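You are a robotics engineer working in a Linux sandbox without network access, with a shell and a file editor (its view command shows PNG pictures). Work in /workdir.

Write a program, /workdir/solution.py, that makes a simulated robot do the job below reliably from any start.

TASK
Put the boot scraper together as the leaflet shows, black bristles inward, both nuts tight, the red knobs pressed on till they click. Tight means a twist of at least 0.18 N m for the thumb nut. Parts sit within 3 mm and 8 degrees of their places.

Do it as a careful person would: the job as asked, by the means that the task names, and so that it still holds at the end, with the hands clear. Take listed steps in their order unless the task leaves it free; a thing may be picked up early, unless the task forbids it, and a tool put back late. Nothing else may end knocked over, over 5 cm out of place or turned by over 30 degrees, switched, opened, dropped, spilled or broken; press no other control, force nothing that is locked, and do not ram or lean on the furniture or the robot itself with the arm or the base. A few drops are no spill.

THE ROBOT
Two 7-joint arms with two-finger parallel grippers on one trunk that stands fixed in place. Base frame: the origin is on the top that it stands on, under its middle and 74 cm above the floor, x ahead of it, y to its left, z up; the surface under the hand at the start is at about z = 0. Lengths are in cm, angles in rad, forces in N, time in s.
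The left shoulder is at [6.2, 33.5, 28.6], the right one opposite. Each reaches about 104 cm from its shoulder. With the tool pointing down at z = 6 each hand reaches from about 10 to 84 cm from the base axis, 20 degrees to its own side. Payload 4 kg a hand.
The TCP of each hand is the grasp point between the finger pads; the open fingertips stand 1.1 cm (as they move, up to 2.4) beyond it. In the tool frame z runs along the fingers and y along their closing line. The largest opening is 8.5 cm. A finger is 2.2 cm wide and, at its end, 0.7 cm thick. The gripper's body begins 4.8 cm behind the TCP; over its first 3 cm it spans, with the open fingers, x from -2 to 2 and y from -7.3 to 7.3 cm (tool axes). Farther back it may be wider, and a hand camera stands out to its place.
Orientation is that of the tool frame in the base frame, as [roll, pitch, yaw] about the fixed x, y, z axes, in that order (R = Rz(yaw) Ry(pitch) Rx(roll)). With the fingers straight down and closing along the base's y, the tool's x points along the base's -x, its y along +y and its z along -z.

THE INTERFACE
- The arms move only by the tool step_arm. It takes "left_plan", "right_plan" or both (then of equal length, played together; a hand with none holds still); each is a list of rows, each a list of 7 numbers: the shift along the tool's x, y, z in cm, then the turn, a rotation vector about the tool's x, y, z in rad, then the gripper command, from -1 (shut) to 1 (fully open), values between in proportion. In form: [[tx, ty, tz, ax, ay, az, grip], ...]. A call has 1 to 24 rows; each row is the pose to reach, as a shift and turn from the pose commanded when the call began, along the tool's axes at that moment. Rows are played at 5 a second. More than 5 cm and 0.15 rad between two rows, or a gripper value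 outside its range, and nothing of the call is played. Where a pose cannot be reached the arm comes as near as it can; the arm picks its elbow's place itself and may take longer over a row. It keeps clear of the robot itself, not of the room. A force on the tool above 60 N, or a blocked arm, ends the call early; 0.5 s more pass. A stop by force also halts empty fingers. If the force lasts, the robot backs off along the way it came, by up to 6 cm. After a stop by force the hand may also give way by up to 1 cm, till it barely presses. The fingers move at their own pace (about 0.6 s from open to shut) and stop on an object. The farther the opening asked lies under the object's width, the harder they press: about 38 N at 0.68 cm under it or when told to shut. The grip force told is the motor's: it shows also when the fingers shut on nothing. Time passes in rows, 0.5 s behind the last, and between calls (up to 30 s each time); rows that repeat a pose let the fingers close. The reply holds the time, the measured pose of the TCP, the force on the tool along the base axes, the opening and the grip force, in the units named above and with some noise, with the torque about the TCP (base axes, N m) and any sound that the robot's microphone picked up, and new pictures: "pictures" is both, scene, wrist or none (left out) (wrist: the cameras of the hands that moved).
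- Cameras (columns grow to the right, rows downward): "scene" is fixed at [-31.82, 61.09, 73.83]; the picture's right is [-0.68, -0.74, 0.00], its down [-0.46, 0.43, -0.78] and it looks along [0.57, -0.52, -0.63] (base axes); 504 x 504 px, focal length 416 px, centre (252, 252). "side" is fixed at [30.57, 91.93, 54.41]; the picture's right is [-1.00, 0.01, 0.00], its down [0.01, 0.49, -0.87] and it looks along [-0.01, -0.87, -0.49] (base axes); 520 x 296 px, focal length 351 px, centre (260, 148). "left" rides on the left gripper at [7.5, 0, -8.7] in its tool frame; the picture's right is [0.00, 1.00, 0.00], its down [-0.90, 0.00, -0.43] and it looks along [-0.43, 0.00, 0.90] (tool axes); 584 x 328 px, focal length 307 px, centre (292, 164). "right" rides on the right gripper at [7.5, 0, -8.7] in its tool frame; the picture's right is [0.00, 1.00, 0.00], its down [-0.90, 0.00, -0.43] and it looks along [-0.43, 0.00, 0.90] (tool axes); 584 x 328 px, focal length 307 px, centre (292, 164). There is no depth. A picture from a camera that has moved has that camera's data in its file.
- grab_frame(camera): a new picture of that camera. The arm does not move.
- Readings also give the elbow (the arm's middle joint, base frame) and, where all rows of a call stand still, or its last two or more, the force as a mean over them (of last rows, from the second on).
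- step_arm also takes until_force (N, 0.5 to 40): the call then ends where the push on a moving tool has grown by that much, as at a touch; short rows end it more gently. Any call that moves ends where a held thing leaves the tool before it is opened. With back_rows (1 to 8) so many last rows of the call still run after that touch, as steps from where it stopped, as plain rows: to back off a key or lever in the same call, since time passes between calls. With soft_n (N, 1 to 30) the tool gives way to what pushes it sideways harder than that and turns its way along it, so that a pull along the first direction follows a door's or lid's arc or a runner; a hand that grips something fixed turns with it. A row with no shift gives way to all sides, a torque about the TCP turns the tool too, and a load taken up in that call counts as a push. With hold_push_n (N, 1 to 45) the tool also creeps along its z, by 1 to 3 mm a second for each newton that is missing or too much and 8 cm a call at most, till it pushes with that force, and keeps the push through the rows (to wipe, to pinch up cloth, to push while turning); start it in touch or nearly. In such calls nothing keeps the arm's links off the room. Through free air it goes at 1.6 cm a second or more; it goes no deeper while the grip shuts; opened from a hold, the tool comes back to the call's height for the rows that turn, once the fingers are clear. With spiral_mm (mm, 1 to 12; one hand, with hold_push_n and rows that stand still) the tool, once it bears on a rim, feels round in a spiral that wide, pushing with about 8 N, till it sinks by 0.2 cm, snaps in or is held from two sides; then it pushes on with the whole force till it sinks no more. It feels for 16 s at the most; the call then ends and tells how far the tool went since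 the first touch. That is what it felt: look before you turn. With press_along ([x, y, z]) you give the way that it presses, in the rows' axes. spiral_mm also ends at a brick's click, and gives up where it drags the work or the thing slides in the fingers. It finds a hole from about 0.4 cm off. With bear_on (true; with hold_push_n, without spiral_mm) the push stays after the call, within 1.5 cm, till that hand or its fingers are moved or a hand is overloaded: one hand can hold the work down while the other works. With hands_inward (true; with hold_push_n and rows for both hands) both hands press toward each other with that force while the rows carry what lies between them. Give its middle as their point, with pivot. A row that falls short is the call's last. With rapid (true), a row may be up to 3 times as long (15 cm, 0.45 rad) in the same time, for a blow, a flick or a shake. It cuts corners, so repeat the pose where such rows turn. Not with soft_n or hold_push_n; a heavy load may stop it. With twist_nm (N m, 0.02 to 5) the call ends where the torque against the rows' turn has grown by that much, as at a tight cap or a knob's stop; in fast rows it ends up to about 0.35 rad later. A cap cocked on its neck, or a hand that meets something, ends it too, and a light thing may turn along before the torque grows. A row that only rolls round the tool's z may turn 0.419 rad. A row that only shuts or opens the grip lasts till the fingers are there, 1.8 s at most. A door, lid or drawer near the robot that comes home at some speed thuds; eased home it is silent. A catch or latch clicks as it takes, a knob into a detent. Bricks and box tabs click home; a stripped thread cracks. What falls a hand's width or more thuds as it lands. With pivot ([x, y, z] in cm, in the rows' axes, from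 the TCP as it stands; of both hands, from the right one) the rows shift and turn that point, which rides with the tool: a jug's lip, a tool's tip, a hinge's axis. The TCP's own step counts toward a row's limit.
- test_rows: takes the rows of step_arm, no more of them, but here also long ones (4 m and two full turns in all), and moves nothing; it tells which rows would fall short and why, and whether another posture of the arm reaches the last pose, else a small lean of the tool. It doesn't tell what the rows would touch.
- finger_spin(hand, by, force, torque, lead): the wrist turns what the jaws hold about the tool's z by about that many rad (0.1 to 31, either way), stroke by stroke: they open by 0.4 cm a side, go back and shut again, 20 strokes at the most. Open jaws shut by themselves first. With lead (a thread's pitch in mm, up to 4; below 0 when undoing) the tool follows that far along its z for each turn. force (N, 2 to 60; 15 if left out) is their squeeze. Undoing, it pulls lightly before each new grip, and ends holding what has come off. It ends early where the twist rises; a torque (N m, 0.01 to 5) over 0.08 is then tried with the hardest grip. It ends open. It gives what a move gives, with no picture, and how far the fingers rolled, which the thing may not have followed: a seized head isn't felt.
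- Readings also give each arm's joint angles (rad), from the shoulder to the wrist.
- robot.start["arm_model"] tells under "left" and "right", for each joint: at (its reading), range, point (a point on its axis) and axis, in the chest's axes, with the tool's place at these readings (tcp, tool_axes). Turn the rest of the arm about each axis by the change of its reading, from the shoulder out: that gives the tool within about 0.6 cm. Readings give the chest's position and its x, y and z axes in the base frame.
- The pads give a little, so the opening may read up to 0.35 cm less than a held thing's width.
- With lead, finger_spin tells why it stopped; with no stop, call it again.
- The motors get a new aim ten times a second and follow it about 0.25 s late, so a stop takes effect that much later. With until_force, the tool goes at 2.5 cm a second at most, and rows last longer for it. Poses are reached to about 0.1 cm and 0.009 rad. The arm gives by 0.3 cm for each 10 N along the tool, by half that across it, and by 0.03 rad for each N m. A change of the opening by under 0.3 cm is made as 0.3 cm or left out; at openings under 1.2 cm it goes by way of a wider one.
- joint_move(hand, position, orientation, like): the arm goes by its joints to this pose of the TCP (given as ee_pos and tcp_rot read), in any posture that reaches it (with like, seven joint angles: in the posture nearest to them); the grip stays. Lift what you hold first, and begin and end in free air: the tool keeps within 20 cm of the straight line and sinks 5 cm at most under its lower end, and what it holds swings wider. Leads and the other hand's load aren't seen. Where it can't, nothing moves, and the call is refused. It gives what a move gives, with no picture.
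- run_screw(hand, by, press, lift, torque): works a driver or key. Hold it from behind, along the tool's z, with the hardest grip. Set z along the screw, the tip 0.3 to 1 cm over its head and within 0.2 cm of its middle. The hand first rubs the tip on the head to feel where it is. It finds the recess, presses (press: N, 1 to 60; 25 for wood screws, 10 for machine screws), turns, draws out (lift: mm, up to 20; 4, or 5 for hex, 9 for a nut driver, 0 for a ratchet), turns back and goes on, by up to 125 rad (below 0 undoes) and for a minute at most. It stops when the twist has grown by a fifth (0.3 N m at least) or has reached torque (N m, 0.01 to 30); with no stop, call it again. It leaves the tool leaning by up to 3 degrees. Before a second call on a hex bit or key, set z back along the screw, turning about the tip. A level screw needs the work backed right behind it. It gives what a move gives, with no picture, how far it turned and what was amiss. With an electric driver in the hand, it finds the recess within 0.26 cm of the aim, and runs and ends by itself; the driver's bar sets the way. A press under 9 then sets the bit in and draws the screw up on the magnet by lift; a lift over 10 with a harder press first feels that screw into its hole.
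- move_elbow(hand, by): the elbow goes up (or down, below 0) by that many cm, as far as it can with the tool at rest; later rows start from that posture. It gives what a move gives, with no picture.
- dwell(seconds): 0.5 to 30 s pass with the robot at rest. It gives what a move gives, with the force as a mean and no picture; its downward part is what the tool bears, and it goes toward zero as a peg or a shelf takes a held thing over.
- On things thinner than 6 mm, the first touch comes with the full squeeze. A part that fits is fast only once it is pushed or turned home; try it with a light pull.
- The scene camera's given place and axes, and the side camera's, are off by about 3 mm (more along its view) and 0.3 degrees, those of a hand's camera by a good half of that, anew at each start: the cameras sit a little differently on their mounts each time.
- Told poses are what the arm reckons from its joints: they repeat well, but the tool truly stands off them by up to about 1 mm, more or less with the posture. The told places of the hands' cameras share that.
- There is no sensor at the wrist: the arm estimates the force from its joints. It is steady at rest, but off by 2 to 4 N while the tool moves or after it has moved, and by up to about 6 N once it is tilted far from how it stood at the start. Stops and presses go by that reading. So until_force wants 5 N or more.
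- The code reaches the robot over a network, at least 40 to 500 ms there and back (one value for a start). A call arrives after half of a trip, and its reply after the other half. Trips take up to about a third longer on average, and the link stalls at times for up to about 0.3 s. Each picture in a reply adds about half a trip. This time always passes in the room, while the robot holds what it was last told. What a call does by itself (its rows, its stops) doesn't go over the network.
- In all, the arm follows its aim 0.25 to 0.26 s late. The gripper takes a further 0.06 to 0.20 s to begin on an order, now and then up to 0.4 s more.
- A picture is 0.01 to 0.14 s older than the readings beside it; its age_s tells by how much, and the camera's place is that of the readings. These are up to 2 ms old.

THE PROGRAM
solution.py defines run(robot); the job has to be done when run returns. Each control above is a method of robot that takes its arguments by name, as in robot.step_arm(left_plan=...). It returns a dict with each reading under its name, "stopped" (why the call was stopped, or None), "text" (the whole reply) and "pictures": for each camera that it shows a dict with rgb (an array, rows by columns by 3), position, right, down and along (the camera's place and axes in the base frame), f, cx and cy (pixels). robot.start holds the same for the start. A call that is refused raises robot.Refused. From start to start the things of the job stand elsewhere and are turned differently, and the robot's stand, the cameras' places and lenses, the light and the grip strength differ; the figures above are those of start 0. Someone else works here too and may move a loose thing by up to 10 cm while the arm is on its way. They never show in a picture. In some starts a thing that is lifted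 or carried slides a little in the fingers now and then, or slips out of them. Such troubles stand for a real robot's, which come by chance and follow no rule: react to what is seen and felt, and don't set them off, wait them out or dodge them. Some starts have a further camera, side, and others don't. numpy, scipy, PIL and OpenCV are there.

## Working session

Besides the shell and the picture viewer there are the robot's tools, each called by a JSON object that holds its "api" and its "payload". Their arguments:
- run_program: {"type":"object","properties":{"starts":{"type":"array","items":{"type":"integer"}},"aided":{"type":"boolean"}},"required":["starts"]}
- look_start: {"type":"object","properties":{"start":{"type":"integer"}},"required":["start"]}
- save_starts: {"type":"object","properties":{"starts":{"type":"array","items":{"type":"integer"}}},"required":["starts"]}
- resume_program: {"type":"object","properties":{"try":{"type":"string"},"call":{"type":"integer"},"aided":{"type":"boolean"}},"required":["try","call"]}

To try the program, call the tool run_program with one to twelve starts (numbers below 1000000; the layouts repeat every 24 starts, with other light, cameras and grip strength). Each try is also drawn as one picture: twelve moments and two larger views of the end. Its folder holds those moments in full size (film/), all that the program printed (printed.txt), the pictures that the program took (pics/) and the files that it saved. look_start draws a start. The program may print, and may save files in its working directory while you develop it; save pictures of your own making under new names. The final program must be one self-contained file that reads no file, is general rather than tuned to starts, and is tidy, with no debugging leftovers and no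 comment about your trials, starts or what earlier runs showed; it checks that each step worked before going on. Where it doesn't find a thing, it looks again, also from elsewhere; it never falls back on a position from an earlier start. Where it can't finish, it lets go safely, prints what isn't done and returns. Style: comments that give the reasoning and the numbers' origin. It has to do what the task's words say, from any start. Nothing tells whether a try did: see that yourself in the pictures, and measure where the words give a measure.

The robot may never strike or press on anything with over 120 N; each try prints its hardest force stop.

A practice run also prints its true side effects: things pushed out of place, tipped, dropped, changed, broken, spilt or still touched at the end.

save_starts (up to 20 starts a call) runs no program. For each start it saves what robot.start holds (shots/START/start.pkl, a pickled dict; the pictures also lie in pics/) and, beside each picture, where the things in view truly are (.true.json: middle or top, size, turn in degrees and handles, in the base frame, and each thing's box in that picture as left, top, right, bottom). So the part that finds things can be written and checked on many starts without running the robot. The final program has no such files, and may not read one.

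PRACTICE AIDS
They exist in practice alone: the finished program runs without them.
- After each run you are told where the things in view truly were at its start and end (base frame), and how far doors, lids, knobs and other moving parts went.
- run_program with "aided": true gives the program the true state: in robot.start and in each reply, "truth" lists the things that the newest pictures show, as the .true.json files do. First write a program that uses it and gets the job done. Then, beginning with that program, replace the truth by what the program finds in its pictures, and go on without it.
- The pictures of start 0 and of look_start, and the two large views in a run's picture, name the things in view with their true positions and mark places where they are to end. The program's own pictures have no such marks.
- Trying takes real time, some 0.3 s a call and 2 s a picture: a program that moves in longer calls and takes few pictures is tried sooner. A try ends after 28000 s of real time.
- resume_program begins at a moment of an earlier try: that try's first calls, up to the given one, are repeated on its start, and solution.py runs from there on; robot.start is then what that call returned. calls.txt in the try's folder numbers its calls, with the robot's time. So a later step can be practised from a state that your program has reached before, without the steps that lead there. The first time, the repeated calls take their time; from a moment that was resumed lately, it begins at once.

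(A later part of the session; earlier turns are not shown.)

{"api": "run_program", "payload": {"starts": [612,613,614,615,616,617,618,619,620,621,622,623]}}

```text
start 612: the program ran to its end; ended at 1458 s after 772 calls; force stops 0; side effects: none; picture: runs/036_start612/film.png
truly, at the start (base frame, cm): sole brush middle [14.4, -2.1, 3.1], turned 59.0 degrees; sole brush middle [18.4, 22.8, 3.4], turned 81.0 degrees; sole brush middle [25.2, 36.8, 3.4], turned 115.0 degrees; clamp bar middle [39.9, 28.0, 3.5], turned -90.0 degrees; clamp bar middle [45.5, 28.0, 3.5], turned 90.0 degrees; side brush middle [33.0, -25.6, 2.9], turned 89.0 degrees; side brush middle [30.2, -36.5, 2.9], turned -180.0 degrees; side brush middle [50.1, -39.4, 2.9], turned -161.0 degrees; side brush middle [37.9, -36.4, 2.9], turned 170.0 degrees; thumb nut middle [17.9, -18.5, 2.0], turned 103.0 degrees; red knob middle [15.2, -23.9, 1.1], turned 63.0 degrees; thumb nut middle [19.2, -42.8, 2.0], turned 32.0 degrees; red knob middle [20.2, -33.8, 2.3], turned 6.0 degrees; boot scraper leaflet middle [61.3, 1.0, 13.3], turned -90.0 degrees; boot scraper base middle [34.0, 1.0, 8.3], turned -90.0 degrees; boot scraper board middle [34.0, 1.0, 1.0], turned -90.0 degrees
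truly, at the end (base frame, cm): sole brush middle [34.1, 6.0, 4.6], turned 90.0 degrees; sole brush middle [34.0, -4.0, 4.6], turned 90.0 degrees; sole brush middle [34.0, 1.0, 4.6], turned 90.0 degrees; clamp bar middle [26.1, 1.0, 4.9], turned -90.0 degrees; clamp bar middle [41.9, 0.9, 4.9], turned 90.0 degrees; side brush middle [34.0, -9.9, 12.5], turned 90.0 degrees; side brush middle [34.0, 11.9, 12.5], turned -90.0 degrees; side brush middle [34.1, 11.8, 9.1], turned -90.0 degrees; side brush middle [34.0, -9.9, 9.1], turned 91.0 degrees; thumb nut middle [25.6, 1.0, 4.5], turned 71.0 degrees; red knob middle [34.0, -11.2, 15.4], turned 84.0 degrees; thumb nut middle [42.4, 1.0, 4.5], turned -24.0 degrees; red knob middle [34.0, 13.2, 15.4], turned 118.0 degrees; blue football shirt middle [31.6, 55.0, 4.2], its own corners (two of the hem, then the upper outer ends) [[25.2, 55.7, 0.6], [33.1, 57.4, 0.5], [34.4, 47.6, 3.0], [26.0, 60.1, 0.5]], the middle of its top edge [40.8, 49.0, 0.6], 15% lying open; small laundry basket middle [31.5, 54.5, 4.3], turned -90.0 degrees
The boot scraper is put together.

start 613: the program ran to its end; ended at 1417 s after 801 calls; force stops 0; side effects: none; picture: runs/036_start613/film.png
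truly, at the start (base frame, cm): sole brush middle [12.8, 17.6, 2.2], turned 20.0 degrees; sole brush middle [25.4, 32.6, 3.4], turned -106.0 degrees; sole brush middle [27.0, 46.0, 3.4], turned -90.0 degrees; clamp bar middle [40.0, 38.0, 3.5], turned -90.0 degrees; clamp bar middle [45.5, 38.0, 3.5], turned 90.0 degrees; side brush middle [37.6, -12.1, 2.9], turned -135.0 degrees; side brush middle [33.6, -30.3, 2.9], turned 67.0 degrees; side brush middle [49.0, -17.7, 2.9], turned -8.0 degrees; side brush middle [48.1, -34.0, 2.5], turned 98.0 degrees; thumb nut middle [21.7, -6.7, 2.0], turned -130.0 degrees; red knob middle [17.6, -31.9, 2.3], turned 177.0 degrees; thumb nut middle [16.0, -22.1, 1.1], turned 63.0 degrees; red knob middle [25.5, -20.0, 2.3], turned 176.0 degrees; boot scraper leaflet middle [61.3, 11.0, 13.3], turned -90.0 degrees; boot scraper base middle [34.0, 11.0, 8.3], turned -90.0 degrees; boot scraper board middle [34.0, 11.0, 1.0], turned -90.0 degrees
truly, at the end (base frame, cm): sole brush middle [34.1, 6.0, 4.6], turned 90.0 degrees; sole brush middle [34.0, 11.0, 4.6], turned -90.0 degrees; sole brush middle [34.1, 16.0, 4.6], turned -90.0 degrees; clamp bar middle [42.0, 10.9, 4.9], turned 90.0 degrees; clamp bar middle [26.1, 11.1, 4.9], turned -90.0 degrees; side brush middle [34.0, 0.1, 9.1], turned 90.0 degrees; side brush middle [34.0, 21.9, 12.5], turned -90.0 degrees; side brush middle [34.0, 21.9, 9.1], turned -90.0 degrees; side brush middle [34.0, 0.1, 12.5], turned 90.0 degrees; thumb nut middle [42.4, 11.0, 4.5], turned -177.0 degrees; red knob middle [34.0, -1.2, 15.4], turned -178.0 degrees; thumb nut middle [25.6, 11.0, 4.5], turned 6.0 degrees; red knob middle [34.0, 23.2, 15.4], turned -97.0 degrees; blue football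 shirt middle [31.6, 65.0, 4.2], its own corners (two of the hem, then the upper outer ends) [[25.2, 65.7, 0.6], [33.1, 67.4, 0.5], [34.4, 57.6, 3.0], [26.1, 70.1, 0.5]], the middle of its top edge [40.9, 59.0, 0.6], 15% lying open; small laundry basket middle [31.5, 64.5, 4.3], turned -90.0 degrees
Setback: a red knob has slid in the fingers.
The boot scraper is put together.

start 614: the program ran to its end; ended at 1525 s after 847 calls; force stops 0; side effects: none; picture: runs/036_start614/film.png
truly, at the start (base frame, cm): sole brush middle [13.7, 13.0, 2.9], turned 33.0 degrees; sole brush middle [26.5, 30.9, 3.4], turned 88.0 degrees; sole brush middle [27.0, 36.0, 3.4], turned -90.0 degrees; clamp bar middle [39.9, 28.0, 3.5], turned -90.0 degrees; clamp bar middle [45.5, 28.0, 3.5], turned 90.0 degrees; side brush middle [31.5, -25.7, 2.9], turned -104.0 degrees; side brush middle [33.5, -39.5, 2.9], turned -99.0 degrees; side brush middle [51.5, -30.1, 2.8], turned -86.0 degrees; side brush middle [46.4, -44.2, 2.7], turned -38.0 degrees; thumb nut middle [30.0, -17.8, 2.0], turned -176.0 degrees; red knob middle [17.9, -39.5, 2.3], turned -34.0 degrees; thumb nut middle [14.9, -34.5, 0.8], turned -100.0 degrees; red knob middle [12.1, -22.4, 1.1], turned -150.0 degrees; boot scraper leaflet middle [61.3, 1.0, 13.3], turned -90.0 degrees; boot scraper base middle [34.0, 1.0, 8.3], turned -90.0 degrees; boot scraper board middle [34.0, 1.0, 1.0], turned -90.0 degrees
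truly, at the end (base frame, cm): sole brush middle [34.1, 6.0, 4.6], turned 90.0 degrees; sole brush middle [34.0, 1.1, 4.6], turned 90.0 degrees; sole brush middle [33.9, -3.9, 4.6], turned 90.0 degrees; clamp bar middle [26.1, 1.0, 4.9], turned -90.0 degrees; clamp bar middle [41.9, 1.1, 4.9], turned 90.0 degrees; side brush middle [34.0, -9.8, 9.1], turned 90.0 degrees; side brush middle [34.1, 11.9, 9.1], turned -90.0 degrees; side brush middle [34.0, -9.8, 12.5], turned 91.0 degrees; side brush middle [34.0, 11.9, 12.5], turned -90.0 degrees; thumb nut middle [25.6, 1.0, 4.5], turned 153.0 degrees; red knob middle [34.0, 13.2, 15.4], turned -78.0 degrees; thumb nut middle [42.4, 1.0, 4.5], turned -170.0 degrees; red knob middle [34.0, -11.2, 15.4], turned -15.0 degrees; blue football shirt middle [31.6, 55.0, 4.2], its own corners (two of the hem, then the upper outer ends) [[25.2, 55.7, 0.6], [33.1, 57.4, 0.5], [34.4, 47.6, 3.0], [26.0, 60.1, 0.5]], the middle of its top edge [40.8, 49.0, 0.6], 15% lying open; small laundry basket middle [31.5, 54.5, 4.3], turned -90.0 degrees
The boot scraper is put together.

start 615: the program ran to its end; ended at 1434 s after 792 calls; force stops 0; side effects: none; picture: runs/036_start615/film.png
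truly, at the start (base frame, cm): sole brush middle [24.1, 31.9, 3.4], turned -107.0 degrees; sole brush middle [27.0, 39.0, 3.4], turned -90.0 degrees; sole brush middle [20.2, 45.5, 3.4], turned 74.0 degrees; clamp bar middle [39.9, 38.0, 3.5], turned -90.0 degrees; clamp bar middle [45.5, 38.0, 3.5], turned 90.0 degrees; side brush middle [30.2, -12.5, 2.9], turned -180.0 degrees; side brush middle [31.4, -31.8, 2.9], turned 107.0 degrees; side brush middle [43.2, -12.8, 2.9], turned -174.0 degrees; side brush middle [50.0, -30.7, 2.9], turned -31.0 degrees; thumb nut middle [12.2, -7.0, 0.8], turned 169.0 degrees; red knob middle [19.6, -18.7, 2.3], turned -46.0 degrees; thumb nut middle [12.0, -14.0, 0.8], turned -71.0 degrees; red knob middle [13.0, -27.2, 1.1], turned 110.0 degrees; boot scraper leaflet middle [61.3, 11.0, 13.3], turned -90.0 degrees; boot scraper base middle [34.0, 11.0, 8.3], turned -90.0 degrees; boot scraper board middle [34.0, 11.0, 1.0], turned -90.0 degrees
truly, at the end (base frame, cm): sole brush middle [34.0, 6.0, 4.6], turned -90.0 degrees; sole brush middle [34.1, 11.0, 4.6], turned -90.0 degrees; sole brush middle [34.1, 16.0, 4.6], turned 90.0 degrees; clamp bar middle [42.0, 11.0, 4.9], turned 90.0 degrees; clamp bar middle [26.1, 11.0, 4.9], turned -90.0 degrees; side brush middle [33.9, 21.9, 12.5], turned -90.0 degrees; side brush middle [34.0, 0.2, 12.5], turned 90.0 degrees; side brush middle [34.0, 0.2, 9.1], turned 90.0 degrees; side brush middle [34.0, 21.9, 9.1], turned -90.0 degrees; thumb nut middle [42.4, 11.0, 4.5], turned 169.0 degrees; red knob middle [34.0, -1.2, 15.4], turned 2.0 degrees; thumb nut middle [25.6, 11.0, 4.5], turned -91.0 degrees; red knob middle [34.0, 23.2, 15.4], turned 136.0 degrees; blue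 football shirt middle [31.6, 65.0, 4.2], its own corners (two of the hem, then the upper outer ends) [[25.2, 65.7, 0.6], [33.1, 67.4, 0.5], [34.4, 57.6, 3.0], [26.0, 70.1, 0.5]], the middle of its top edge [40.8, 59.0, 0.6], 15% lying open; small laundry basket middle [31.5, 64.5, 4.3], turned -90.0 degrees
The boot scraper is put together.

start 616: the program ran to its end; ended at 1386 s after 795 calls; force stops 0; side effects: none; picture: runs/036_start616/film.png
truly, at the start (base frame, cm): sole brush middle [13.8, 5.1, 2.9], turned 152.0 degrees; sole brush middle [18.2, 19.4, 3.4], turned 83.0 degrees; sole brush middle [21.8, 35.1, 3.4], turned -64.0 degrees; clamp bar middle [39.9, 28.0, 3.5], turned -90.0 degrees; clamp bar middle [45.5, 28.0, 3.5], turned 90.0 degrees; side brush middle [30.9, -21.1, 2.9], turned 11.0 degrees; side brush middle [30.2, -36.5, 2.9], turned -180.0 degrees; side brush middle [41.7, -22.5, 2.9], turned -180.0 degrees; side brush middle [49.1, -36.5, 2.9], turned 124.0 degrees; thumb nut middle [18.2, -16.4, 2.0], turned -37.0 degrees; red knob middle [21.4, -35.5, 2.3], turned -17.0 degrees; thumb nut middle [15.0, -42.8, 0.8], turned 85.0 degrees; red knob middle [18.2, -27.2, 2.3], turned 165.0 degrees; boot scraper leaflet middle [61.3, 1.0, 13.3], turned -90.0 degrees; boot scraper base middle [34.0, 1.0, 8.3], turned -90.0 degrees; boot scraper board middle [34.0, 1.0, 1.0], turned -90.0 degrees
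truly, at the end (base frame, cm): sole brush middle [34.1, 6.0, 4.6], turned 90.0 degrees; sole brush middle [33.9, 1.0, 4.6], turned 90.0 degrees; sole brush middle [34.1, -4.0, 4.6], turned -90.0 degrees; clamp bar middle [26.1, 1.1, 4.9], turned -90.0 degrees; clamp bar middle [41.9, 1.0, 4.9], turned 90.0 degrees; side brush middle [34.0, -9.9, 12.5], turned 90.0 degrees; side brush middle [34.0, 11.9, 12.5], turned -90.0 degrees; side brush middle [34.0, -9.8, 9.1], turned 90.0 degrees; side brush middle [34.0, 11.9, 9.1], turned -90.0 degrees; thumb nut middle [25.6, 1.0, 4.5], turned -12.0 degrees; red knob middle [34.0, 13.2, 15.4], turned -48.0 degrees; thumb nut middle [42.4, 1.0, 4.5], turned 53.0 degrees; red knob middle [34.0, -11.2, 15.4], turned -156.0 degrees; blue football shirt middle [31.6, 55.0, 4.2], its own corners (two of the hem, then the upper outer ends) [[25.2, 55.7, 0.6], [33.1, 57.4, 0.5], [34.4, 47.6, 3.0], [26.0, 60.1, 0.5]], the middle of its top edge [40.8, 49.0, 0.6], 15% lying open; small laundry basket middle [31.5, 54.5, 4.3], turned -90.0 degrees
The boot scraper is put together.

start 617: the program ran to its end; ended at 1515 s after 865 calls; force stops 0; side effects: none; picture: runs/036_start617/film.png
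truly, at the start (base frame, cm): sole brush middle [12.4, 19.8, 3.0], turned -103.0 degrees; sole brush middle [25.5, 33.6, 3.4], turned 85.0 degrees; sole brush middle [23.4, 46.8, 3.4], turned 66.0 degrees; clamp bar middle [39.9, 38.0, 3.5], turned -90.0 degrees; clamp bar middle [45.5, 38.0, 3.5], turned 90.0 degrees; side brush middle [30.2, -12.5, 2.9], turned -180.0 degrees; side brush middle [39.5, -31.2, 2.9], turned 149.0 degrees; side brush middle [40.3, -14.8, 2.9], turned -103.0 degrees; side brush middle [50.5, -30.6, 2.9], turned -173.0 degrees; thumb nut middle [14.1, -7.4, 0.8], turned 89.0 degrees; red knob middle [19.3, -28.1, 2.3], turned -85.0 degrees; thumb nut middle [24.1, -16.8, 2.0], turned 86.0 degrees; red knob middle [13.0, -28.1, 1.1], turned -3.0 degrees; boot scraper base middle [34.0, 11.0, 8.3], turned -90.0 degrees; boot scraper leaflet middle [61.3, 11.0, 13.3], turned -90.0 degrees; boot scraper board middle [34.0, 11.0, 1.0], turned -90.0 degrees
truly, at the end (base frame, cm): sole brush middle [34.1, 6.1, 4.6], turned -90.0 degrees; sole brush middle [33.9, 16.0, 4.6], turned 90.0 degrees; sole brush middle [34.0, 11.0, 4.6], turned 90.0 degrees; clamp bar middle [26.0, 11.1, 4.9], turned -90.0 degrees; clamp bar middle [42.0, 11.0, 4.9], turned 90.0 degrees; side brush middle [34.0, 0.2, 12.5], turned 90.0 degrees; side brush middle [34.0, 22.0, 9.1], turned -90.0 degrees; side brush middle [34.0, 21.9, 12.5], turned -90.0 degrees; side brush middle [33.9, 0.1, 9.1], turned 90.0 degrees; thumb nut middle [42.4, 11.0, 4.5], turned 85.0 degrees; red knob middle [34.0, 23.2, 15.4], turned -15.0 degrees; thumb nut middle [25.6, 11.0, 4.5], turned 55.0 degrees; red knob middle [34.0, -1.2, 15.4], turned -47.0 degrees; blue football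 shirt middle [31.6, 65.0, 4.2], its own corners (two of the hem, then the upper outer ends) [[25.2, 65.7, 0.6], [33.1, 67.4, 0.5], [34.4, 57.6, 3.0], [26.0, 70.1, 0.5]], the middle of its top edge [40.8, 59.0, 0.6], 15% lying open; small laundry basket middle [31.5, 64.5, 4.3], turned -90.0 degrees
Setback: something has been moved.
Setback: a thumb nut slipped from the fingers.
The boot scraper is put together.

start 618: the program ran to its end; ended at 1652 s after 824 calls; force stops 0; side effects: none; picture: runs/036_start618/film.png
truly, at the start (base frame, cm): sole brush middle [22.0, 37.0, 3.4], turned -90.0 degrees; sole brush middle [15.4, 43.2, 3.4], turned 81.0 degrees; sole brush middle [17.0, 51.6, 3.4], turned -108.0 degrees; clamp bar middle [35.0, 43.0, 3.5], turned -90.0 degrees; clamp bar middle [40.5, 43.0, 3.5], turned 90.0 degrees; side brush middle [28.2, -15.2, 2.9], turned -18.0 degrees; side brush middle [26.5, -29.4, 2.6], turned -122.0 degrees; side brush middle [36.7, -7.5, 2.9], turned -180.0 degrees; side brush middle [45.5, -22.4, 2.9], turned -152.0 degrees; thumb nut middle [20.8, -14.7, 2.0], turned 74.0 degrees; red knob middle [12.7, -18.0, 2.3], turned -150.0 degrees; thumb nut middle [11.0, -6.6, 1.2], turned 90.0 degrees; red knob middle [14.4, -11.8, 2.3], turned -112.0 degrees; boot scraper leaflet middle [56.3, 16.0, 13.3], turned -90.0 degrees; boot scraper base middle [29.0, 16.0, 8.3], turned -90.0 degrees; boot scraper board middle [29.0, 16.0, 1.0], turned -90.0 degrees
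truly, at the end (base frame, cm): sole brush middle [29.1, 20.9, 4.6], turned -90.0 degrees; sole brush middle [29.1, 16.0, 4.6], turned 90.0 degrees; sole brush middle [29.1, 10.9, 4.6], turned -90.0 degrees; clamp bar middle [37.0, 15.9, 4.9], turned 90.0 degrees; clamp bar middle [21.2, 16.0, 4.9], turned -90.0 degrees; side brush middle [29.1, 26.8, 12.5], turned -90.0 degrees; side brush middle [29.0, 5.1, 12.5], turned 90.0 degrees; side brush middle [29.1, 26.9, 9.1], turned -90.0 degrees; side brush middle [29.1, 5.1, 9.1], turned 88.0 degrees; thumb nut middle [37.4, 16.0, 4.5], turned 124.0 degrees; red knob middle [29.0, 28.2, 15.4], turned -65.0 degrees; thumb nut middle [20.6, 16.0, 4.5], turned 40.0 degrees; red knob middle [29.0, 3.8, 15.4], turned -87.0 degrees; blue football shirt middle [26.6, 70.0, 4.2], its own corners (two of the hem, then the upper outer ends) [[20.2, 70.7, 0.6], [28.1, 72.4, 0.5], [29.4, 62.6, 3.0], [21.1, 75.1, 0.5]], the middle of its top edge [35.9, 64.0, 0.6], 15% lying open; small laundry basket middle [26.5, 69.5, 4.3], turned -90.0 degrees
Setback: something has been moved.
The boot scraper is put together.

start 619: the program ran to its end; ended at 1478 s after 815 calls; force stops 0; side effects: none; picture: runs/036_start619/film.png
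truly, at the start (base frame, cm): sole brush middle [27.0, 32.0, 3.4], turned -90.0 degrees; sole brush middle [27.0, 39.0, 3.4], turned -90.0 degrees; sole brush middle [22.4, 45.2, 3.4], turned -95.0 degrees; clamp bar middle [39.9, 38.0, 3.5], turned -90.0 degrees; clamp bar middle [45.5, 38.0, 3.5], turned 90.0 degrees; side brush middle [31.0, -21.3, 2.9], turned 3.0 degrees; side brush middle [52.4, -21.0, 2.5], turned -5.0 degrees; side brush middle [41.7, -12.5, 2.9], turned -180.0 degrees; side brush middle [41.7, -26.5, 2.9], turned -180.0 degrees; thumb nut middle [12.6, -6.1, 0.8], turned 176.0 degrees; red knob middle [14.5, -31.4, 1.1], turned 64.0 degrees; thumb nut middle [17.5, -21.6, 2.0], turned -22.0 degrees; red knob middle [24.8, -27.4, 2.3], turned 83.0 degrees; boot scraper leaflet middle [61.3, 11.0, 13.3], turned -90.0 degrees; boot scraper base middle [34.0, 11.0, 8.3], turned -90.0 degrees; boot scraper board middle [34.0, 11.0, 1.0], turned -90.0 degrees
truly, at the end (base frame, cm): sole brush middle [34.0, 6.0, 4.6], turned 90.0 degrees; sole brush middle [34.1, 11.0, 4.6], turned -90.0 degrees; sole brush middle [34.0, 16.0, 4.6], turned -90.0 degrees; clamp bar middle [26.1, 11.0, 4.9], turned -90.0 degrees; clamp bar middle [42.0, 11.0, 4.9], turned 90.0 degrees; side brush middle [34.1, 21.9, 9.1], turned -90.0 degrees; side brush middle [34.0, 0.1, 12.5], turned 90.0 degrees; side brush middle [34.0, 21.9, 12.5], turned -90.0 degrees; side brush middle [34.0, 0.1, 9.1], turned 90.0 degrees; thumb nut middle [42.4, 11.0, 4.5], turned 169.0 degrees; red knob middle [34.0, 23.2, 15.4], turned -179.0 degrees; thumb nut middle [25.6, 11.0, 4.5], turned 33.0 degrees; red knob middle [34.0, -1.2, 15.4], turned 61.0 degrees; blue football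 shirt middle [31.6, 65.0, 4.2], its own corners (two of the hem, then the upper outer ends) [[25.2, 65.7, 0.6], [33.1, 67.4, 0.5], [34.4, 57.6, 3.0], [26.0, 70.1, 0.5]], the middle of its top edge [40.8, 59.0, 0.6], 15% lying open; small laundry basket middle [31.5, 64.5, 4.3], turned -90.0 degrees
The boot scraper is put together.

start 620: the program ran to its end; ended at 1288 s after 767 calls; force stops 0; side effects: none; picture: runs/036_start620/film.png
truly, at the start (base frame, cm): sole brush middle [19.9, 15.5, 3.4], turned 2.0 degrees; sole brush middle [27.0, 39.0, 3.4], turned -90.0 degrees; sole brush middle [27.0, 46.0, 3.4], turned -90.0 degrees; clamp bar middle [39.9, 38.0, 3.5], turned -90.0 degrees; clamp bar middle [45.5, 38.0, 3.5], turned 90.0 degrees; side brush middle [30.2, -12.5, 2.9], turned -180.0 degrees; side brush middle [30.2, -26.5, 2.9], turned -180.0 degrees; side brush middle [49.8, -22.7, 2.9], turned -46.0 degrees; side brush middle [38.6, -31.0, 2.9], turned 166.0 degrees; thumb nut middle [22.8, -8.8, 2.0], turned -52.0 degrees; red knob middle [17.2, -12.9, 2.3], turned -113.0 degrees; thumb nut middle [23.5, -14.3, 2.0], turned -81.0 degrees; red knob middle [18.7, -29.7, 2.3], turned 158.0 degrees; boot scraper leaflet middle [61.3, 11.0, 13.3], turned -90.0 degrees; boot scraper base middle [34.0, 11.0, 8.3], turned -90.0 degrees; boot scraper board middle [34.0, 11.0, 1.0], turned -90.0 degrees
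truly, at the end (base frame, cm): sole brush middle [34.1, 16.0, 4.6], turned 90.0 degrees; sole brush middle [34.1, 11.1, 4.6], turned -90.0 degrees; sole brush middle [34.1, 6.0, 4.6], turned -90.0 degrees; clamp bar middle [26.1, 11.1, 4.9], turned -90.0 degrees; clamp bar middle [42.0, 11.0, 4.9], turned 90.0 degrees; side brush middle [34.0, 21.9, 9.1], turned -90.0 degrees; side brush middle [34.0, 21.9, 12.5], turned -90.0 degrees; side brush middle [34.0, 0.2, 12.5], turned 90.0 degrees; side brush middle [34.0, 0.2, 9.1], turned 90.0 degrees; thumb nut middle [42.4, 11.1, 4.5], turned -87.0 degrees; red knob middle [34.0, -1.1, 15.4], turned -94.0 degrees; thumb nut middle [25.6, 11.1, 4.5], turned -139.0 degrees; red knob middle [34.0, 23.3, 15.4], turned 147.0 degrees; blue football shirt middle [31.6, 65.0, 4.2], its own corners (two of the hem, then the upper outer ends) [[25.2, 65.7, 0.6], [33.1, 67.4, 0.5], [34.4, 57.6, 3.0], [26.0, 70.1, 0.5]], the middle of its top edge [40.8, 59.0, 0.6], 15% lying open; small laundry basket middle [31.5, 64.5, 4.3], turned -90.0 degrees
The boot scraper is put together.

start 621: the program ran to its end; ended at 1347 s after 791 calls; force stops 0; side effects: none; picture: runs/036_start621/film.png
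truly, at the start (base frame, cm): sole brush middle [16.1, 2.4, 3.3], turned 85.0 degrees; sole brush middle [34.5, 13.5, 3.4], turned 7.0 degrees; sole brush middle [18.7, 14.6, 3.4], turned -85.0 degrees; clamp bar middle [40.0, 8.0, 3.5], turned -90.0 degrees; clamp bar middle [45.5, 8.0, 3.5], turned 90.0 degrees; side brush middle [30.2, -42.5, 2.9], turned 180.0 degrees; side brush middle [50.5, -60.0, 2.9], turned -158.0 degrees; side brush middle [42.5, -48.3, 2.9], turned -91.0 degrees; side brush middle [38.5, -60.5, 2.9], turned 161.0 degrees; thumb nut middle [28.7, -53.7, 2.0], turned -77.0 degrees; red knob middle [23.7, -61.0, 2.3], turned 21.0 degrees; thumb nut middle [12.6, -48.9, 0.8], turned 35.0 degrees; red knob middle [15.3, -60.2, 1.1], turned 96.0 degrees; boot scraper leaflet middle [61.3, -19.0, 13.3], turned -90.0 degrees; boot scraper base middle [34.0, -19.0, 8.3], turned -90.0 degrees; boot scraper board middle [34.0, -19.0, 1.0], turned -90.0 degrees
truly, at the end (base frame, cm): sole brush middle [34.1, -14.0, 4.6], turned 90.0 degrees; sole brush middle [34.1, -24.0, 4.6], turned 90.0 degrees; sole brush middle [34.1, -18.9, 4.6], turned -90.0 degrees; clamp bar middle [41.9, -18.9, 4.9], turned 90.0 degrees; clamp bar middle [26.1, -18.9, 4.9], turned -90.0 degrees; side brush middle [34.0, -8.1, 12.5], turned -90.0 degrees; side brush middle [34.0, -8.0, 9.1], turned -90.0 degrees; side brush middle [33.9, -29.8, 12.5], turned 90.0 degrees; side brush middle [34.1, -29.8, 9.1], turned 90.0 degrees; thumb nut middle [42.4, -18.9, 4.5], turned -78.0 degrees; red knob middle [34.0, -31.1, 15.4], turned 128.0 degrees; thumb nut middle [25.6, -18.9, 4.5], turned 22.0 degrees; red knob middle [34.0, -6.7, 15.4], turned -93.0 degrees
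The boot scraper is put together.

start 622: the program ran to its end; ended at 1669 s after 917 calls; force stops 0; side effects: none; picture: runs/036_start622/film.png
truly, at the start (base frame, cm): sole brush middle [13.6, 6.3, 3.0], turned 111.0 degrees; sole brush middle [18.7, 23.0, 3.4], turned 102.0 degrees; sole brush middle [23.4, 35.2, 3.4], turned 5.0 degrees; clamp bar middle [40.0, 28.0, 3.5], turned -90.0 degrees; clamp bar middle [45.5, 28.0, 3.5], turned 90.0 degrees; side brush middle [30.2, -22.5, 2.9], turned -180.0 degrees; side brush middle [30.2, -36.5, 2.9], turned -180.0 degrees; side brush middle [42.8, -32.4, 2.9], turned -74.0 degrees; side brush middle [46.7, -44.5, 2.6], turned -136.0 degrees; thumb nut middle [12.2, -19.9, 0.8], turned 166.0 degrees; red knob middle [21.5, -32.0, 2.3], turned -90.0 degrees; thumb nut middle [15.4, -37.9, 1.3], turned -96.0 degrees; red knob middle [15.4, -29.8, 1.3], turned 91.0 degrees; boot scraper leaflet middle [61.3, 1.0, 13.3], turned -90.0 degrees; boot scraper base middle [34.0, 1.0, 8.3], turned -90.0 degrees; boot scraper board middle [34.0, 1.0, 1.0], turned -90.0 degrees
truly, at the end (base frame, cm): sole brush middle [34.1, -3.9, 4.6], turned 90.0 degrees; sole brush middle [34.0, 1.1, 4.6], turned 90.0 degrees; sole brush middle [34.1, 6.0, 4.6], turned 90.0 degrees; clamp bar middle [26.1, 1.1, 4.9], turned -90.0 degrees; clamp bar middle [42.0, 1.0, 4.9], turned 90.0 degrees; side brush middle [34.0, -9.8, 9.1], turned 90.0 degrees; side brush middle [34.1, 11.9, 12.5], turned -90.0 degrees; side brush middle [34.0, 12.0, 9.1], turned -90.0 degrees; side brush middle [34.0, -9.8, 12.5], turned 90.0 degrees; thumb nut middle [42.4, 1.0, 4.5], turned 172.0 degrees; red knob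 middle [34.0, 13.2, 15.4], turned 20.0 degrees; thumb nut middle [25.6, 1.0, 4.5], turned -91.0 degrees; red knob middle [34.0, -11.2, 15.4], turned -37.0 degrees; blue football shirt middle [31.6, 55.0, 4.2], its own corners (two of the hem, then the upper outer ends) [[25.2, 55.7, 0.6], [33.1, 57.4, 0.5], [34.4, 47.6, 3.0], [26.1, 60.1, 0.5]], the middle of its top edge [40.9, 49.0, 0.6], 15% lying open; small laundry basket middle [31.5, 54.5, 4.3], turned -90.0 degrees
Setback: the fingers met something on their way to a sole brush.
The boot scraper is put together.

start 623: the program ran to its end; ended at 1890 s after 951 calls; force stops 0; side effects: none; picture: runs/036_start623/film.png
truly, at the start (base frame, cm): sole brush middle [29.4, 35.6, 3.4], turned 103.0 degrees; sole brush middle [13.5, 34.5, 1.6], turned 8.0 degrees; sole brush middle [27.0, 46.0, 3.4], turned -90.0 degrees; clamp bar middle [40.0, 38.0, 3.5], turned -90.0 degrees; clamp bar middle [45.5, 38.0, 3.5], turned 90.0 degrees; side brush middle [30.4, -11.2, 2.9], turned -38.0 degrees; side brush middle [31.4, -26.7, 2.9], turned 45.0 degrees; side brush middle [49.2, -15.6, 2.9], turned 91.0 degrees; side brush middle [43.9, -32.2, 2.9], turned 38.0 degrees; thumb nut middle [21.5, -10.0, 2.3], turned -90.0 degrees; red knob middle [15.6, -29.5, 1.6], turned -132.0 degrees; thumb nut middle [17.4, -14.2, 2.0], turned 169.0 degrees; red knob middle [13.4, -20.4, 1.1], turned -168.0 degrees; boot scraper base middle [34.0, 11.0, 8.3], turned -90.0 degrees; boot scraper leaflet middle [61.3, 11.0, 13.3], turned -90.0 degrees; boot scraper board middle [34.0, 11.0, 1.0], turned -90.0 degrees
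truly, at the end (base frame, cm): sole brush middle [34.1, 11.1, 4.6], turned 90.0 degrees; sole brush middle [34.1, 16.0, 4.6], turned 90.0 degrees; sole brush middle [33.9, 6.1, 4.6], turned 90.0 degrees; clamp bar middle [42.0, 11.0, 4.9], turned 90.0 degrees; clamp bar middle [26.1, 11.1, 4.9], turned -90.0 degrees; side brush middle [34.0, 0.2, 12.5], turned 90.0 degrees; side brush middle [34.0, 0.1, 9.1], turned 90.0 degrees; side brush middle [34.1, 21.9, 12.5], turned -90.0 degrees; side brush middle [34.0, 21.9, 9.1], turned -90.0 degrees; thumb nut middle [42.4, 11.0, 4.5], turned -136.0 degrees; red knob middle [34.0, -1.2, 15.4], turned -146.0 degrees; thumb nut middle [25.6, 11.0, 4.5], turned 124.0 degrees; red knob middle [34.0, 23.2, 15.4], turned -121.0 degrees; blue football shirt middle [31.6, 65.0, 4.2], its own corners (two of the hem, then the upper outer ends) [[25.2, 65.7, 0.6], [33.1, 67.4, 0.5], [34.4, 57.6, 3.0], [26.1, 70.1, 0.5]], the middle of its top edge [40.9, 59.0, 0.6], 15% lying open; small laundry basket middle [31.5, 64.5, 4.3], turned -90.0 degrees
Setback: a sole brush is caught.
Setback: a sole brush is caught.
The boot scraper is put together.
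```

```bash
cd /workdir && md5sum solution.py && ls runs | tail -14 && for s in 612 613 614 615 616 617 618 619 620 621 622 623; do echo "== $s"; cat runs/036_start$s/printed.txt; done; ls runs/036_start612 runs/036_start612/film; tail -5 runs/036_start612/calls.txt
```

```text
0602c0efbb0e56453cf66001ad44ab03  solution.py
034_start610
035_start601
036_start612
036_start613
036_start614
036_start615
036_start616
036_start617
036_start618
036_start619
036_start620
036_start621
036_start622
036_start623
== 612
The boot scraper is put together.
== 613
Setback: a red knob has slid in the fingers.
The boot scraper is put together.
== 614
The boot scraper is put together.
== 615
The boot scraper is put together.
== 616
The boot scraper is put together.
== 617
Setback: something has been moved.
Setback: a thumb nut slipped from the fingers.
The boot scraper is put together.
== 618
Setback: something has been moved.
The boot scraper is put together.
== 619
The boot scraper is put together.
== 620
The boot scraper is put together.
== 621
The boot scraper is put together.
== 622
Setback: the fingers met something on their way to a sole brush.
The boot scraper is put together.
== 623
Setback: a sole brush is caught.
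Setback: a sole brush is caught.
The boot scraper is put together.
runs/036_start612:
calls.txt
film
film.png
pics
printed.txt
solution.py

runs/036_start612/film:
00_0s.png
01_58s.png
02_106s.png
03_173s.png
04_248s.png
05_358s.png
06_493s.png
07_676s.png
08_876s.png
09_1082s.png
10_1266s.png
11_1458s.png
768 1447.2 s step_arm
769 1449.5 s step_arm
770 1450.7 s step_arm
771 1454.2 s joint_move
772 1457.7 s joint_move
```

View /workdir/runs/036_start623/film.png

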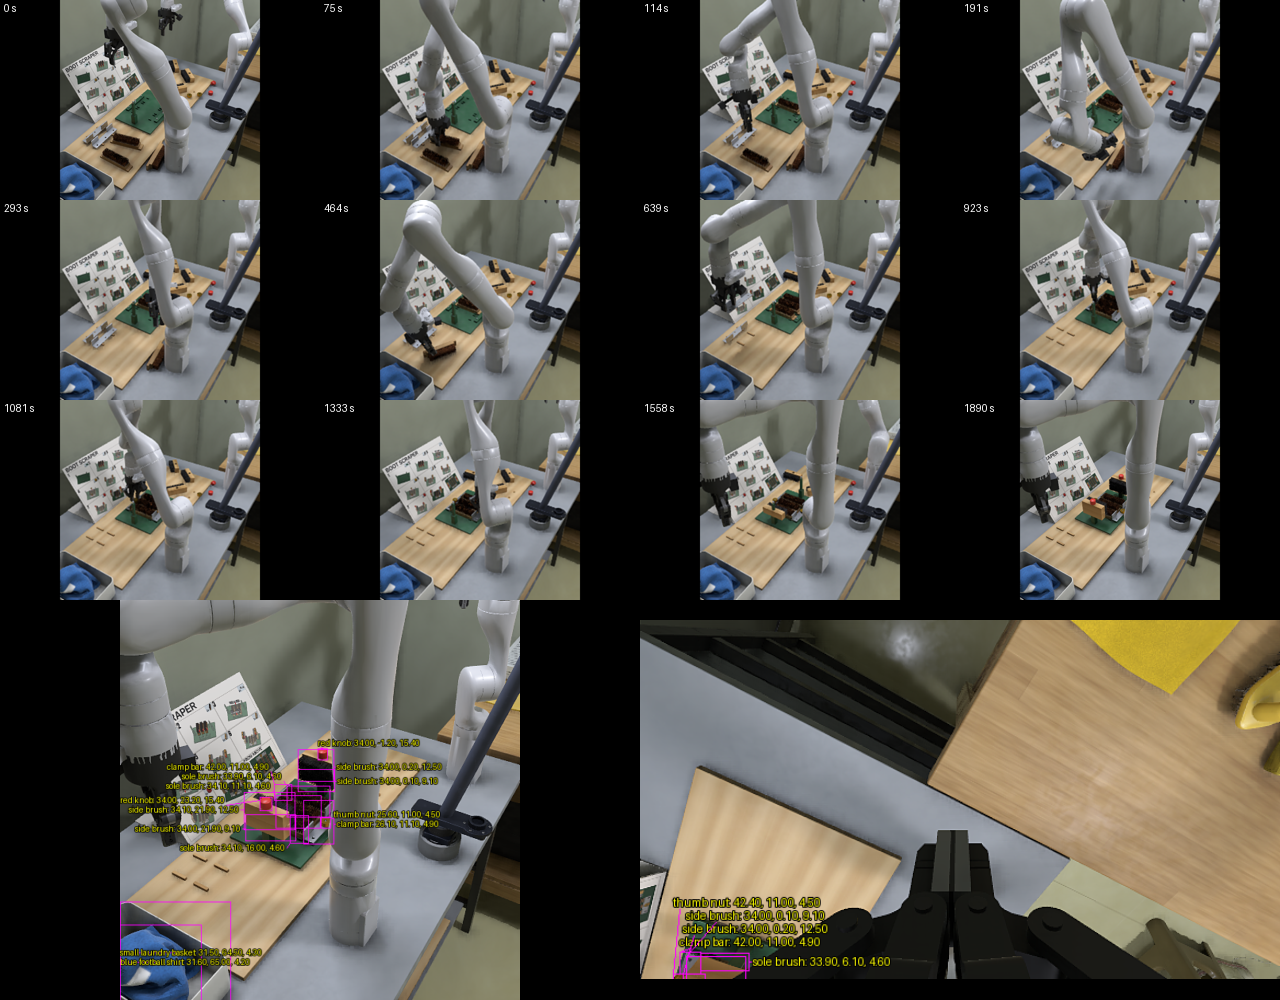

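```bash
cd /workdir && cmp solution.py runs/036_start612/solution.py && cmp solution.py runs/036_start623/solution.py && echo same
python3 - <<'E'
from PIL import Image, ImageDraw
import glob
ims=[]
for s in range(612,624):
    f=sorted(glob.glob(f'runs/036_start{s}/film/11_*'))[0]
    im=Image.open(f).convert('RGB')
    w,h=im.size
    im=im.crop((int(w*.1),int(h*.15),int(w*.8),int(h*.75))).resize((420,360),Image.LANCZOS)
    ImageDraw.Draw(im).text((4,4),str(s),fill=(255,255,0))
    ims.append(im)
S=Image.new('RGB',(420*4,360*3))
for i,im in enumerate(ims): S.paste(im,(420*(i%4),360*(i//4)))
S.save('tmp/ends.png')
E
grep -n -i "click\|TIGHT\|put together\|is caught\|met something" solution.py; grep -n -i "start [0-9]\|trial\|earlier run\|debug\|truth" solution.py
```

```text
same
694:                raise Setback('the %s hand met something on its way' % self.side)
769:        self.clicks = 0  # how many have been heard
776:        self.clicks += bool(re.search('heard:.*(snap|click)', self.reply['text']))
1342:        self.is_home = False  # a nut once it is tight, a knob once it has clicked
2019:                raise Setback('the fingers met something on their way to a ' + kind.name)
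2031:                raise Setback('a %s is caught' % kind.name)
2063:                raise Setback('the fingers met something beside a ' + part.kind.name)
2117:        part, clicks = arm.part, self.body.clicks
2126:                    is_home = part.kind is KNOB and self.body.clicks > clicks
2152:        Round a tight nut the pads slip, at about 0.01 N m for each newton of grip. That is twice what
2164:        """Turns a nut till it is tight, which takes some six turns or 33 strokes; tells whether it is.
2190:    def tighten(self, part):
2191:        """Screws a nut tight, and sees that it is down on its bar and hasn't jammed above it."""
2196:            is_tight = not arm.slide(tool, 0.6, until_force=12) and self.screw_down(arm, tool)
2200:            part.is_home = is_tight and self.scene.confirm(part, part.seat, 0, [self.scene.view(arm)])
2202:                raise Setback("a nut doesn't get tight")
2205:        """Presses a knob on with the shut fingertips, harder and harder till it clicks."""
2206:        way, clicks = self.way_over(part, KNOB_TOP + 0.8, 0), self.body.clicks
2212:                if self.body.clicks == clicks:
2216:            if self.body.clicks == clicks:
2219:            # A knob that bears all this in silence is home too, if its click came while it was put on.
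2220:            part.is_home = self.body.clicks > sum(other.is_home for other in self.scene.parts if other.kind is KNOB)
2222:                raise Setback("a knob doesn't click")
2268:                steps.append(('tighten a thumb nut', seat, functools.partial(self.tighten, part)))
2329:    print('Not done: %s.' % ', '.join(left) if left else 'The boot scraper is put together.')
```

View /workdir/tmp/ends.png

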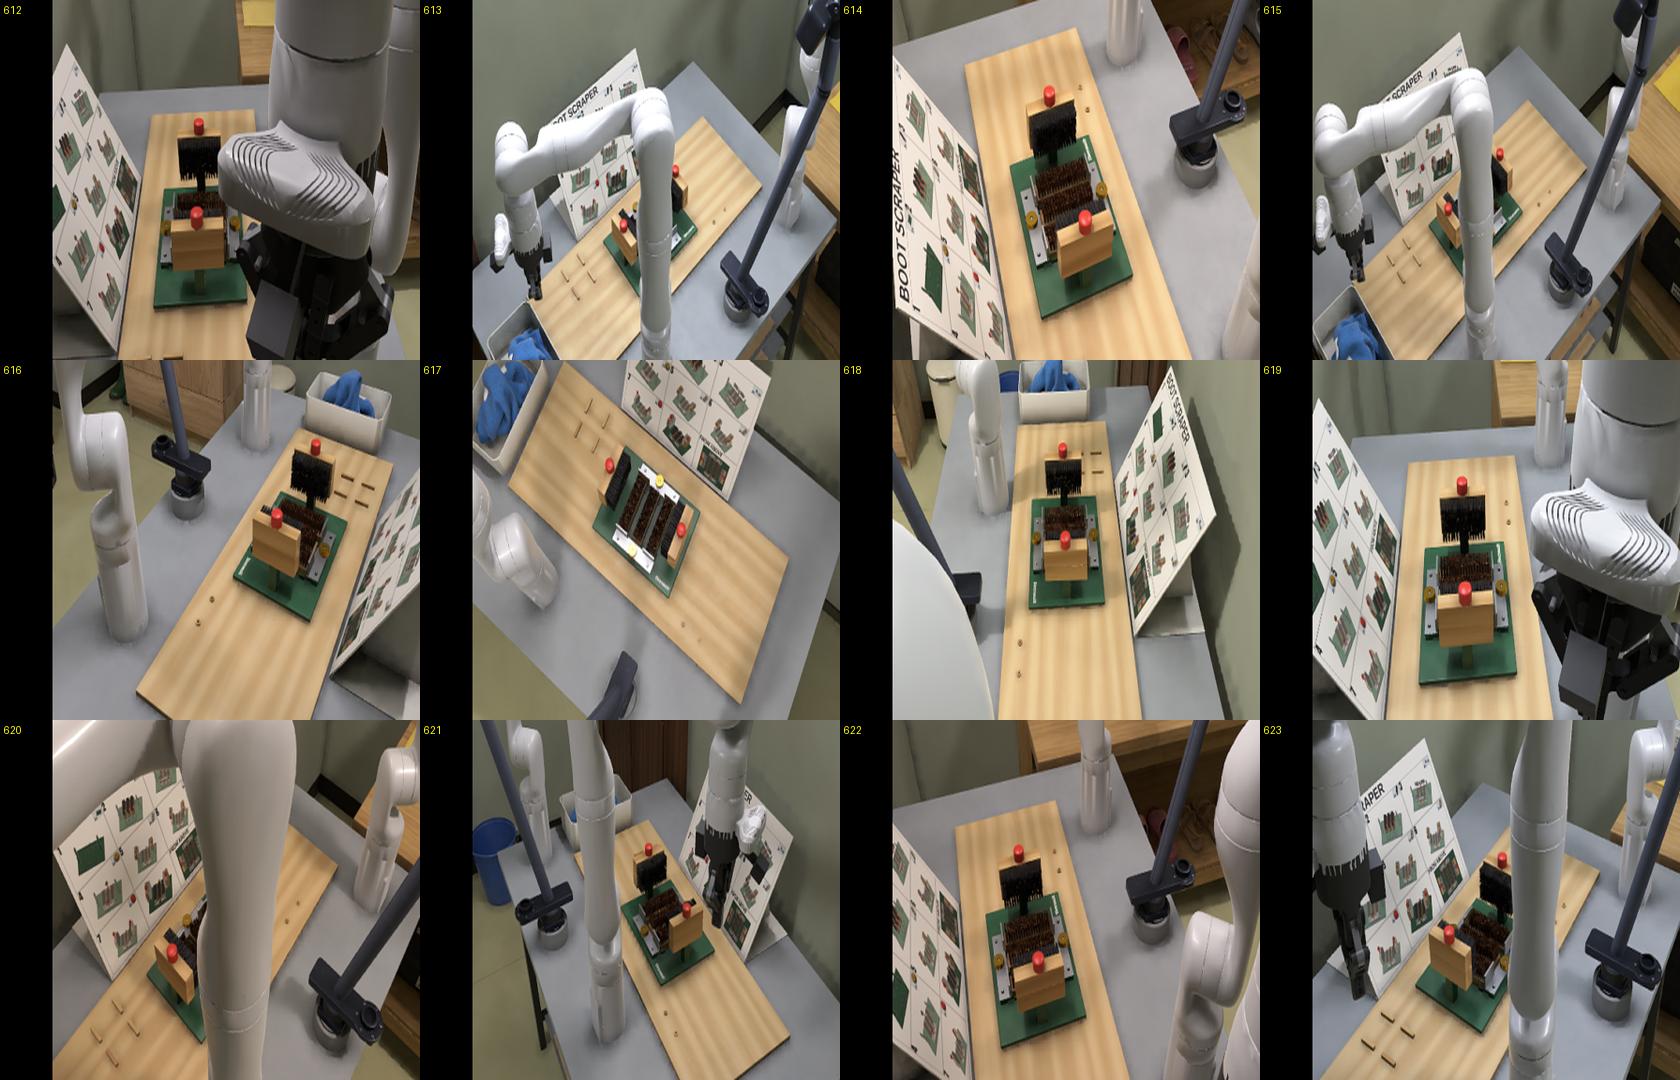

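```bash
cd /workdir && sed -n 2148,2224p solution.py
```

```text
    def measured_stroke(self, arm, tool):
        """A stroke in eight steps, after which the fingers open; returns the twist that the nut bore.

        Round a tight nut the pads slip, at about 0.01 N m for each newton of grip. That is twice what
        is asked, and spares the thread. They bite only while they climb toward a corner of its head,
        so the three highest readings count. The reading with open fingers is their zero.
        """
        twists = []
        for angle in np.linspace(-STROKE, STROKE, 9)[1:]:
            arm.roll_to(tool @ turn(Z, angle))
            twists.append(arm.twist)
        arm.open_to(NUT_LOOSE)
        return np.mean(sorted(twists)[-3:]) - arm.twist

    def screw_down(self, arm, tool):
        """Turns a nut till it is tight, which takes some six turns or 33 strokes; tells whether it is.

        The stud stands too near the middle brush for the fingers to go round, hence the short
        strokes. Noise may stop one too: after two stops in a row, two measured strokes must agree.
        """
        obstacles, stiff = self.scene.obstacles(arm), 0
        arm.open_to(NUT_LOOSE)
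        for count in range(50):
            arm.roll_to(tool @ turn(Z, -STROKE))
            if count % 10 == 1:  # the first stroke's push leaves the hand low, and small errors add up
                arm.slide(tool @ turn(Z, -STROKE))
            arm.open_to(0)
            if abs(arm.gap - NUT_WIDTH) > 0.4 or not arm.has_elbow_room(obstacles):
                break
            if stiff < 2:
                # The first stroke presses a little, so that the thread takes.
                options = {'twist_nm': TWIST} if count else {'hold_push_n': 6}
                is_stiff = arm.roll_to(tool @ turn(Z, STROKE), **options)
                arm.open_to(NUT_LOOSE)
            else:
                is_stiff = self.measured_stroke(arm, tool) >= TWIST
            stiff = stiff + 1 if is_stiff else 0
            if stiff == 4 or not arm.has_elbow_room(obstacles):
                break
        return stiff == 4

    def tighten(self, part):
        """Screws a nut tight, and sees that it is down on its bar and hasn't jammed above it."""
        way = self.way_over(part, NUT_GRIP, NUT_WIDTH, turn(Z, circle(2)))
        way.arm.open_to(way.opening)
        with self.following(way) as arm:
            tool = self.aimed(way)
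            is_tight = not arm.slide(tool, 0.6, until_force=12) and self.screw_down(arm, tool)
            arm.open_to(NUT_LOOSE)
            arm.roll_to(tool)
            arm.slide(raised(tool, 6), 1.0, until_force=20)
            part.is_home = is_tight and self.scene.confirm(part, part.seat, 0, [self.scene.view(arm)])
            if not part.is_home:
                raise Setback("a nut doesn't get tight")

    def press(self, part):
        """Presses a knob on with the shut fingertips, harder and harder till it clicks."""
        way, clicks = self.way_over(part, KNOB_TOP + 0.8, 0), self.body.clicks
        way.arm.open_to(0)
        with self.following(way) as arm:
            tool = self.aimed(way)
            arm.slide(raised(tool, -1.2), 0.35, until_force=TOUCH)
            for force in (20, 30, 38, 45):
                if self.body.clicks == clicks:
                    arm.stay(8, hold_push_n=force)
            # A push fit may need all of 45 N, and the reading may be 4 N high. The arm gives
            # 0.3 cm per 10 N, so this adds 9 N and stays under the 60 N at which it stops.
            if self.body.clicks == clicks:
                arm.play([[0, 0, 0.27, 0, 0, 0, -1]] * 5)
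            arm.slide(raised(tool, 6))
            # A knob that bears all this in silence is home too, if its click came while it was put on.
            part.is_home = self.body.clicks > sum(other.is_home for other in self.scene.parts if other.kind is KNOB)
            if not part.is_home:
                raise Setback("a knob doesn't click")

    # ---- the order of work
```

```bash
cd /workdir && grep -n "^TWIST" solution.py
```

```text
1970:TWIST = 0.3      # N m; the 0.18 that is asked, and 0.12 for the noise of the torque reading
```

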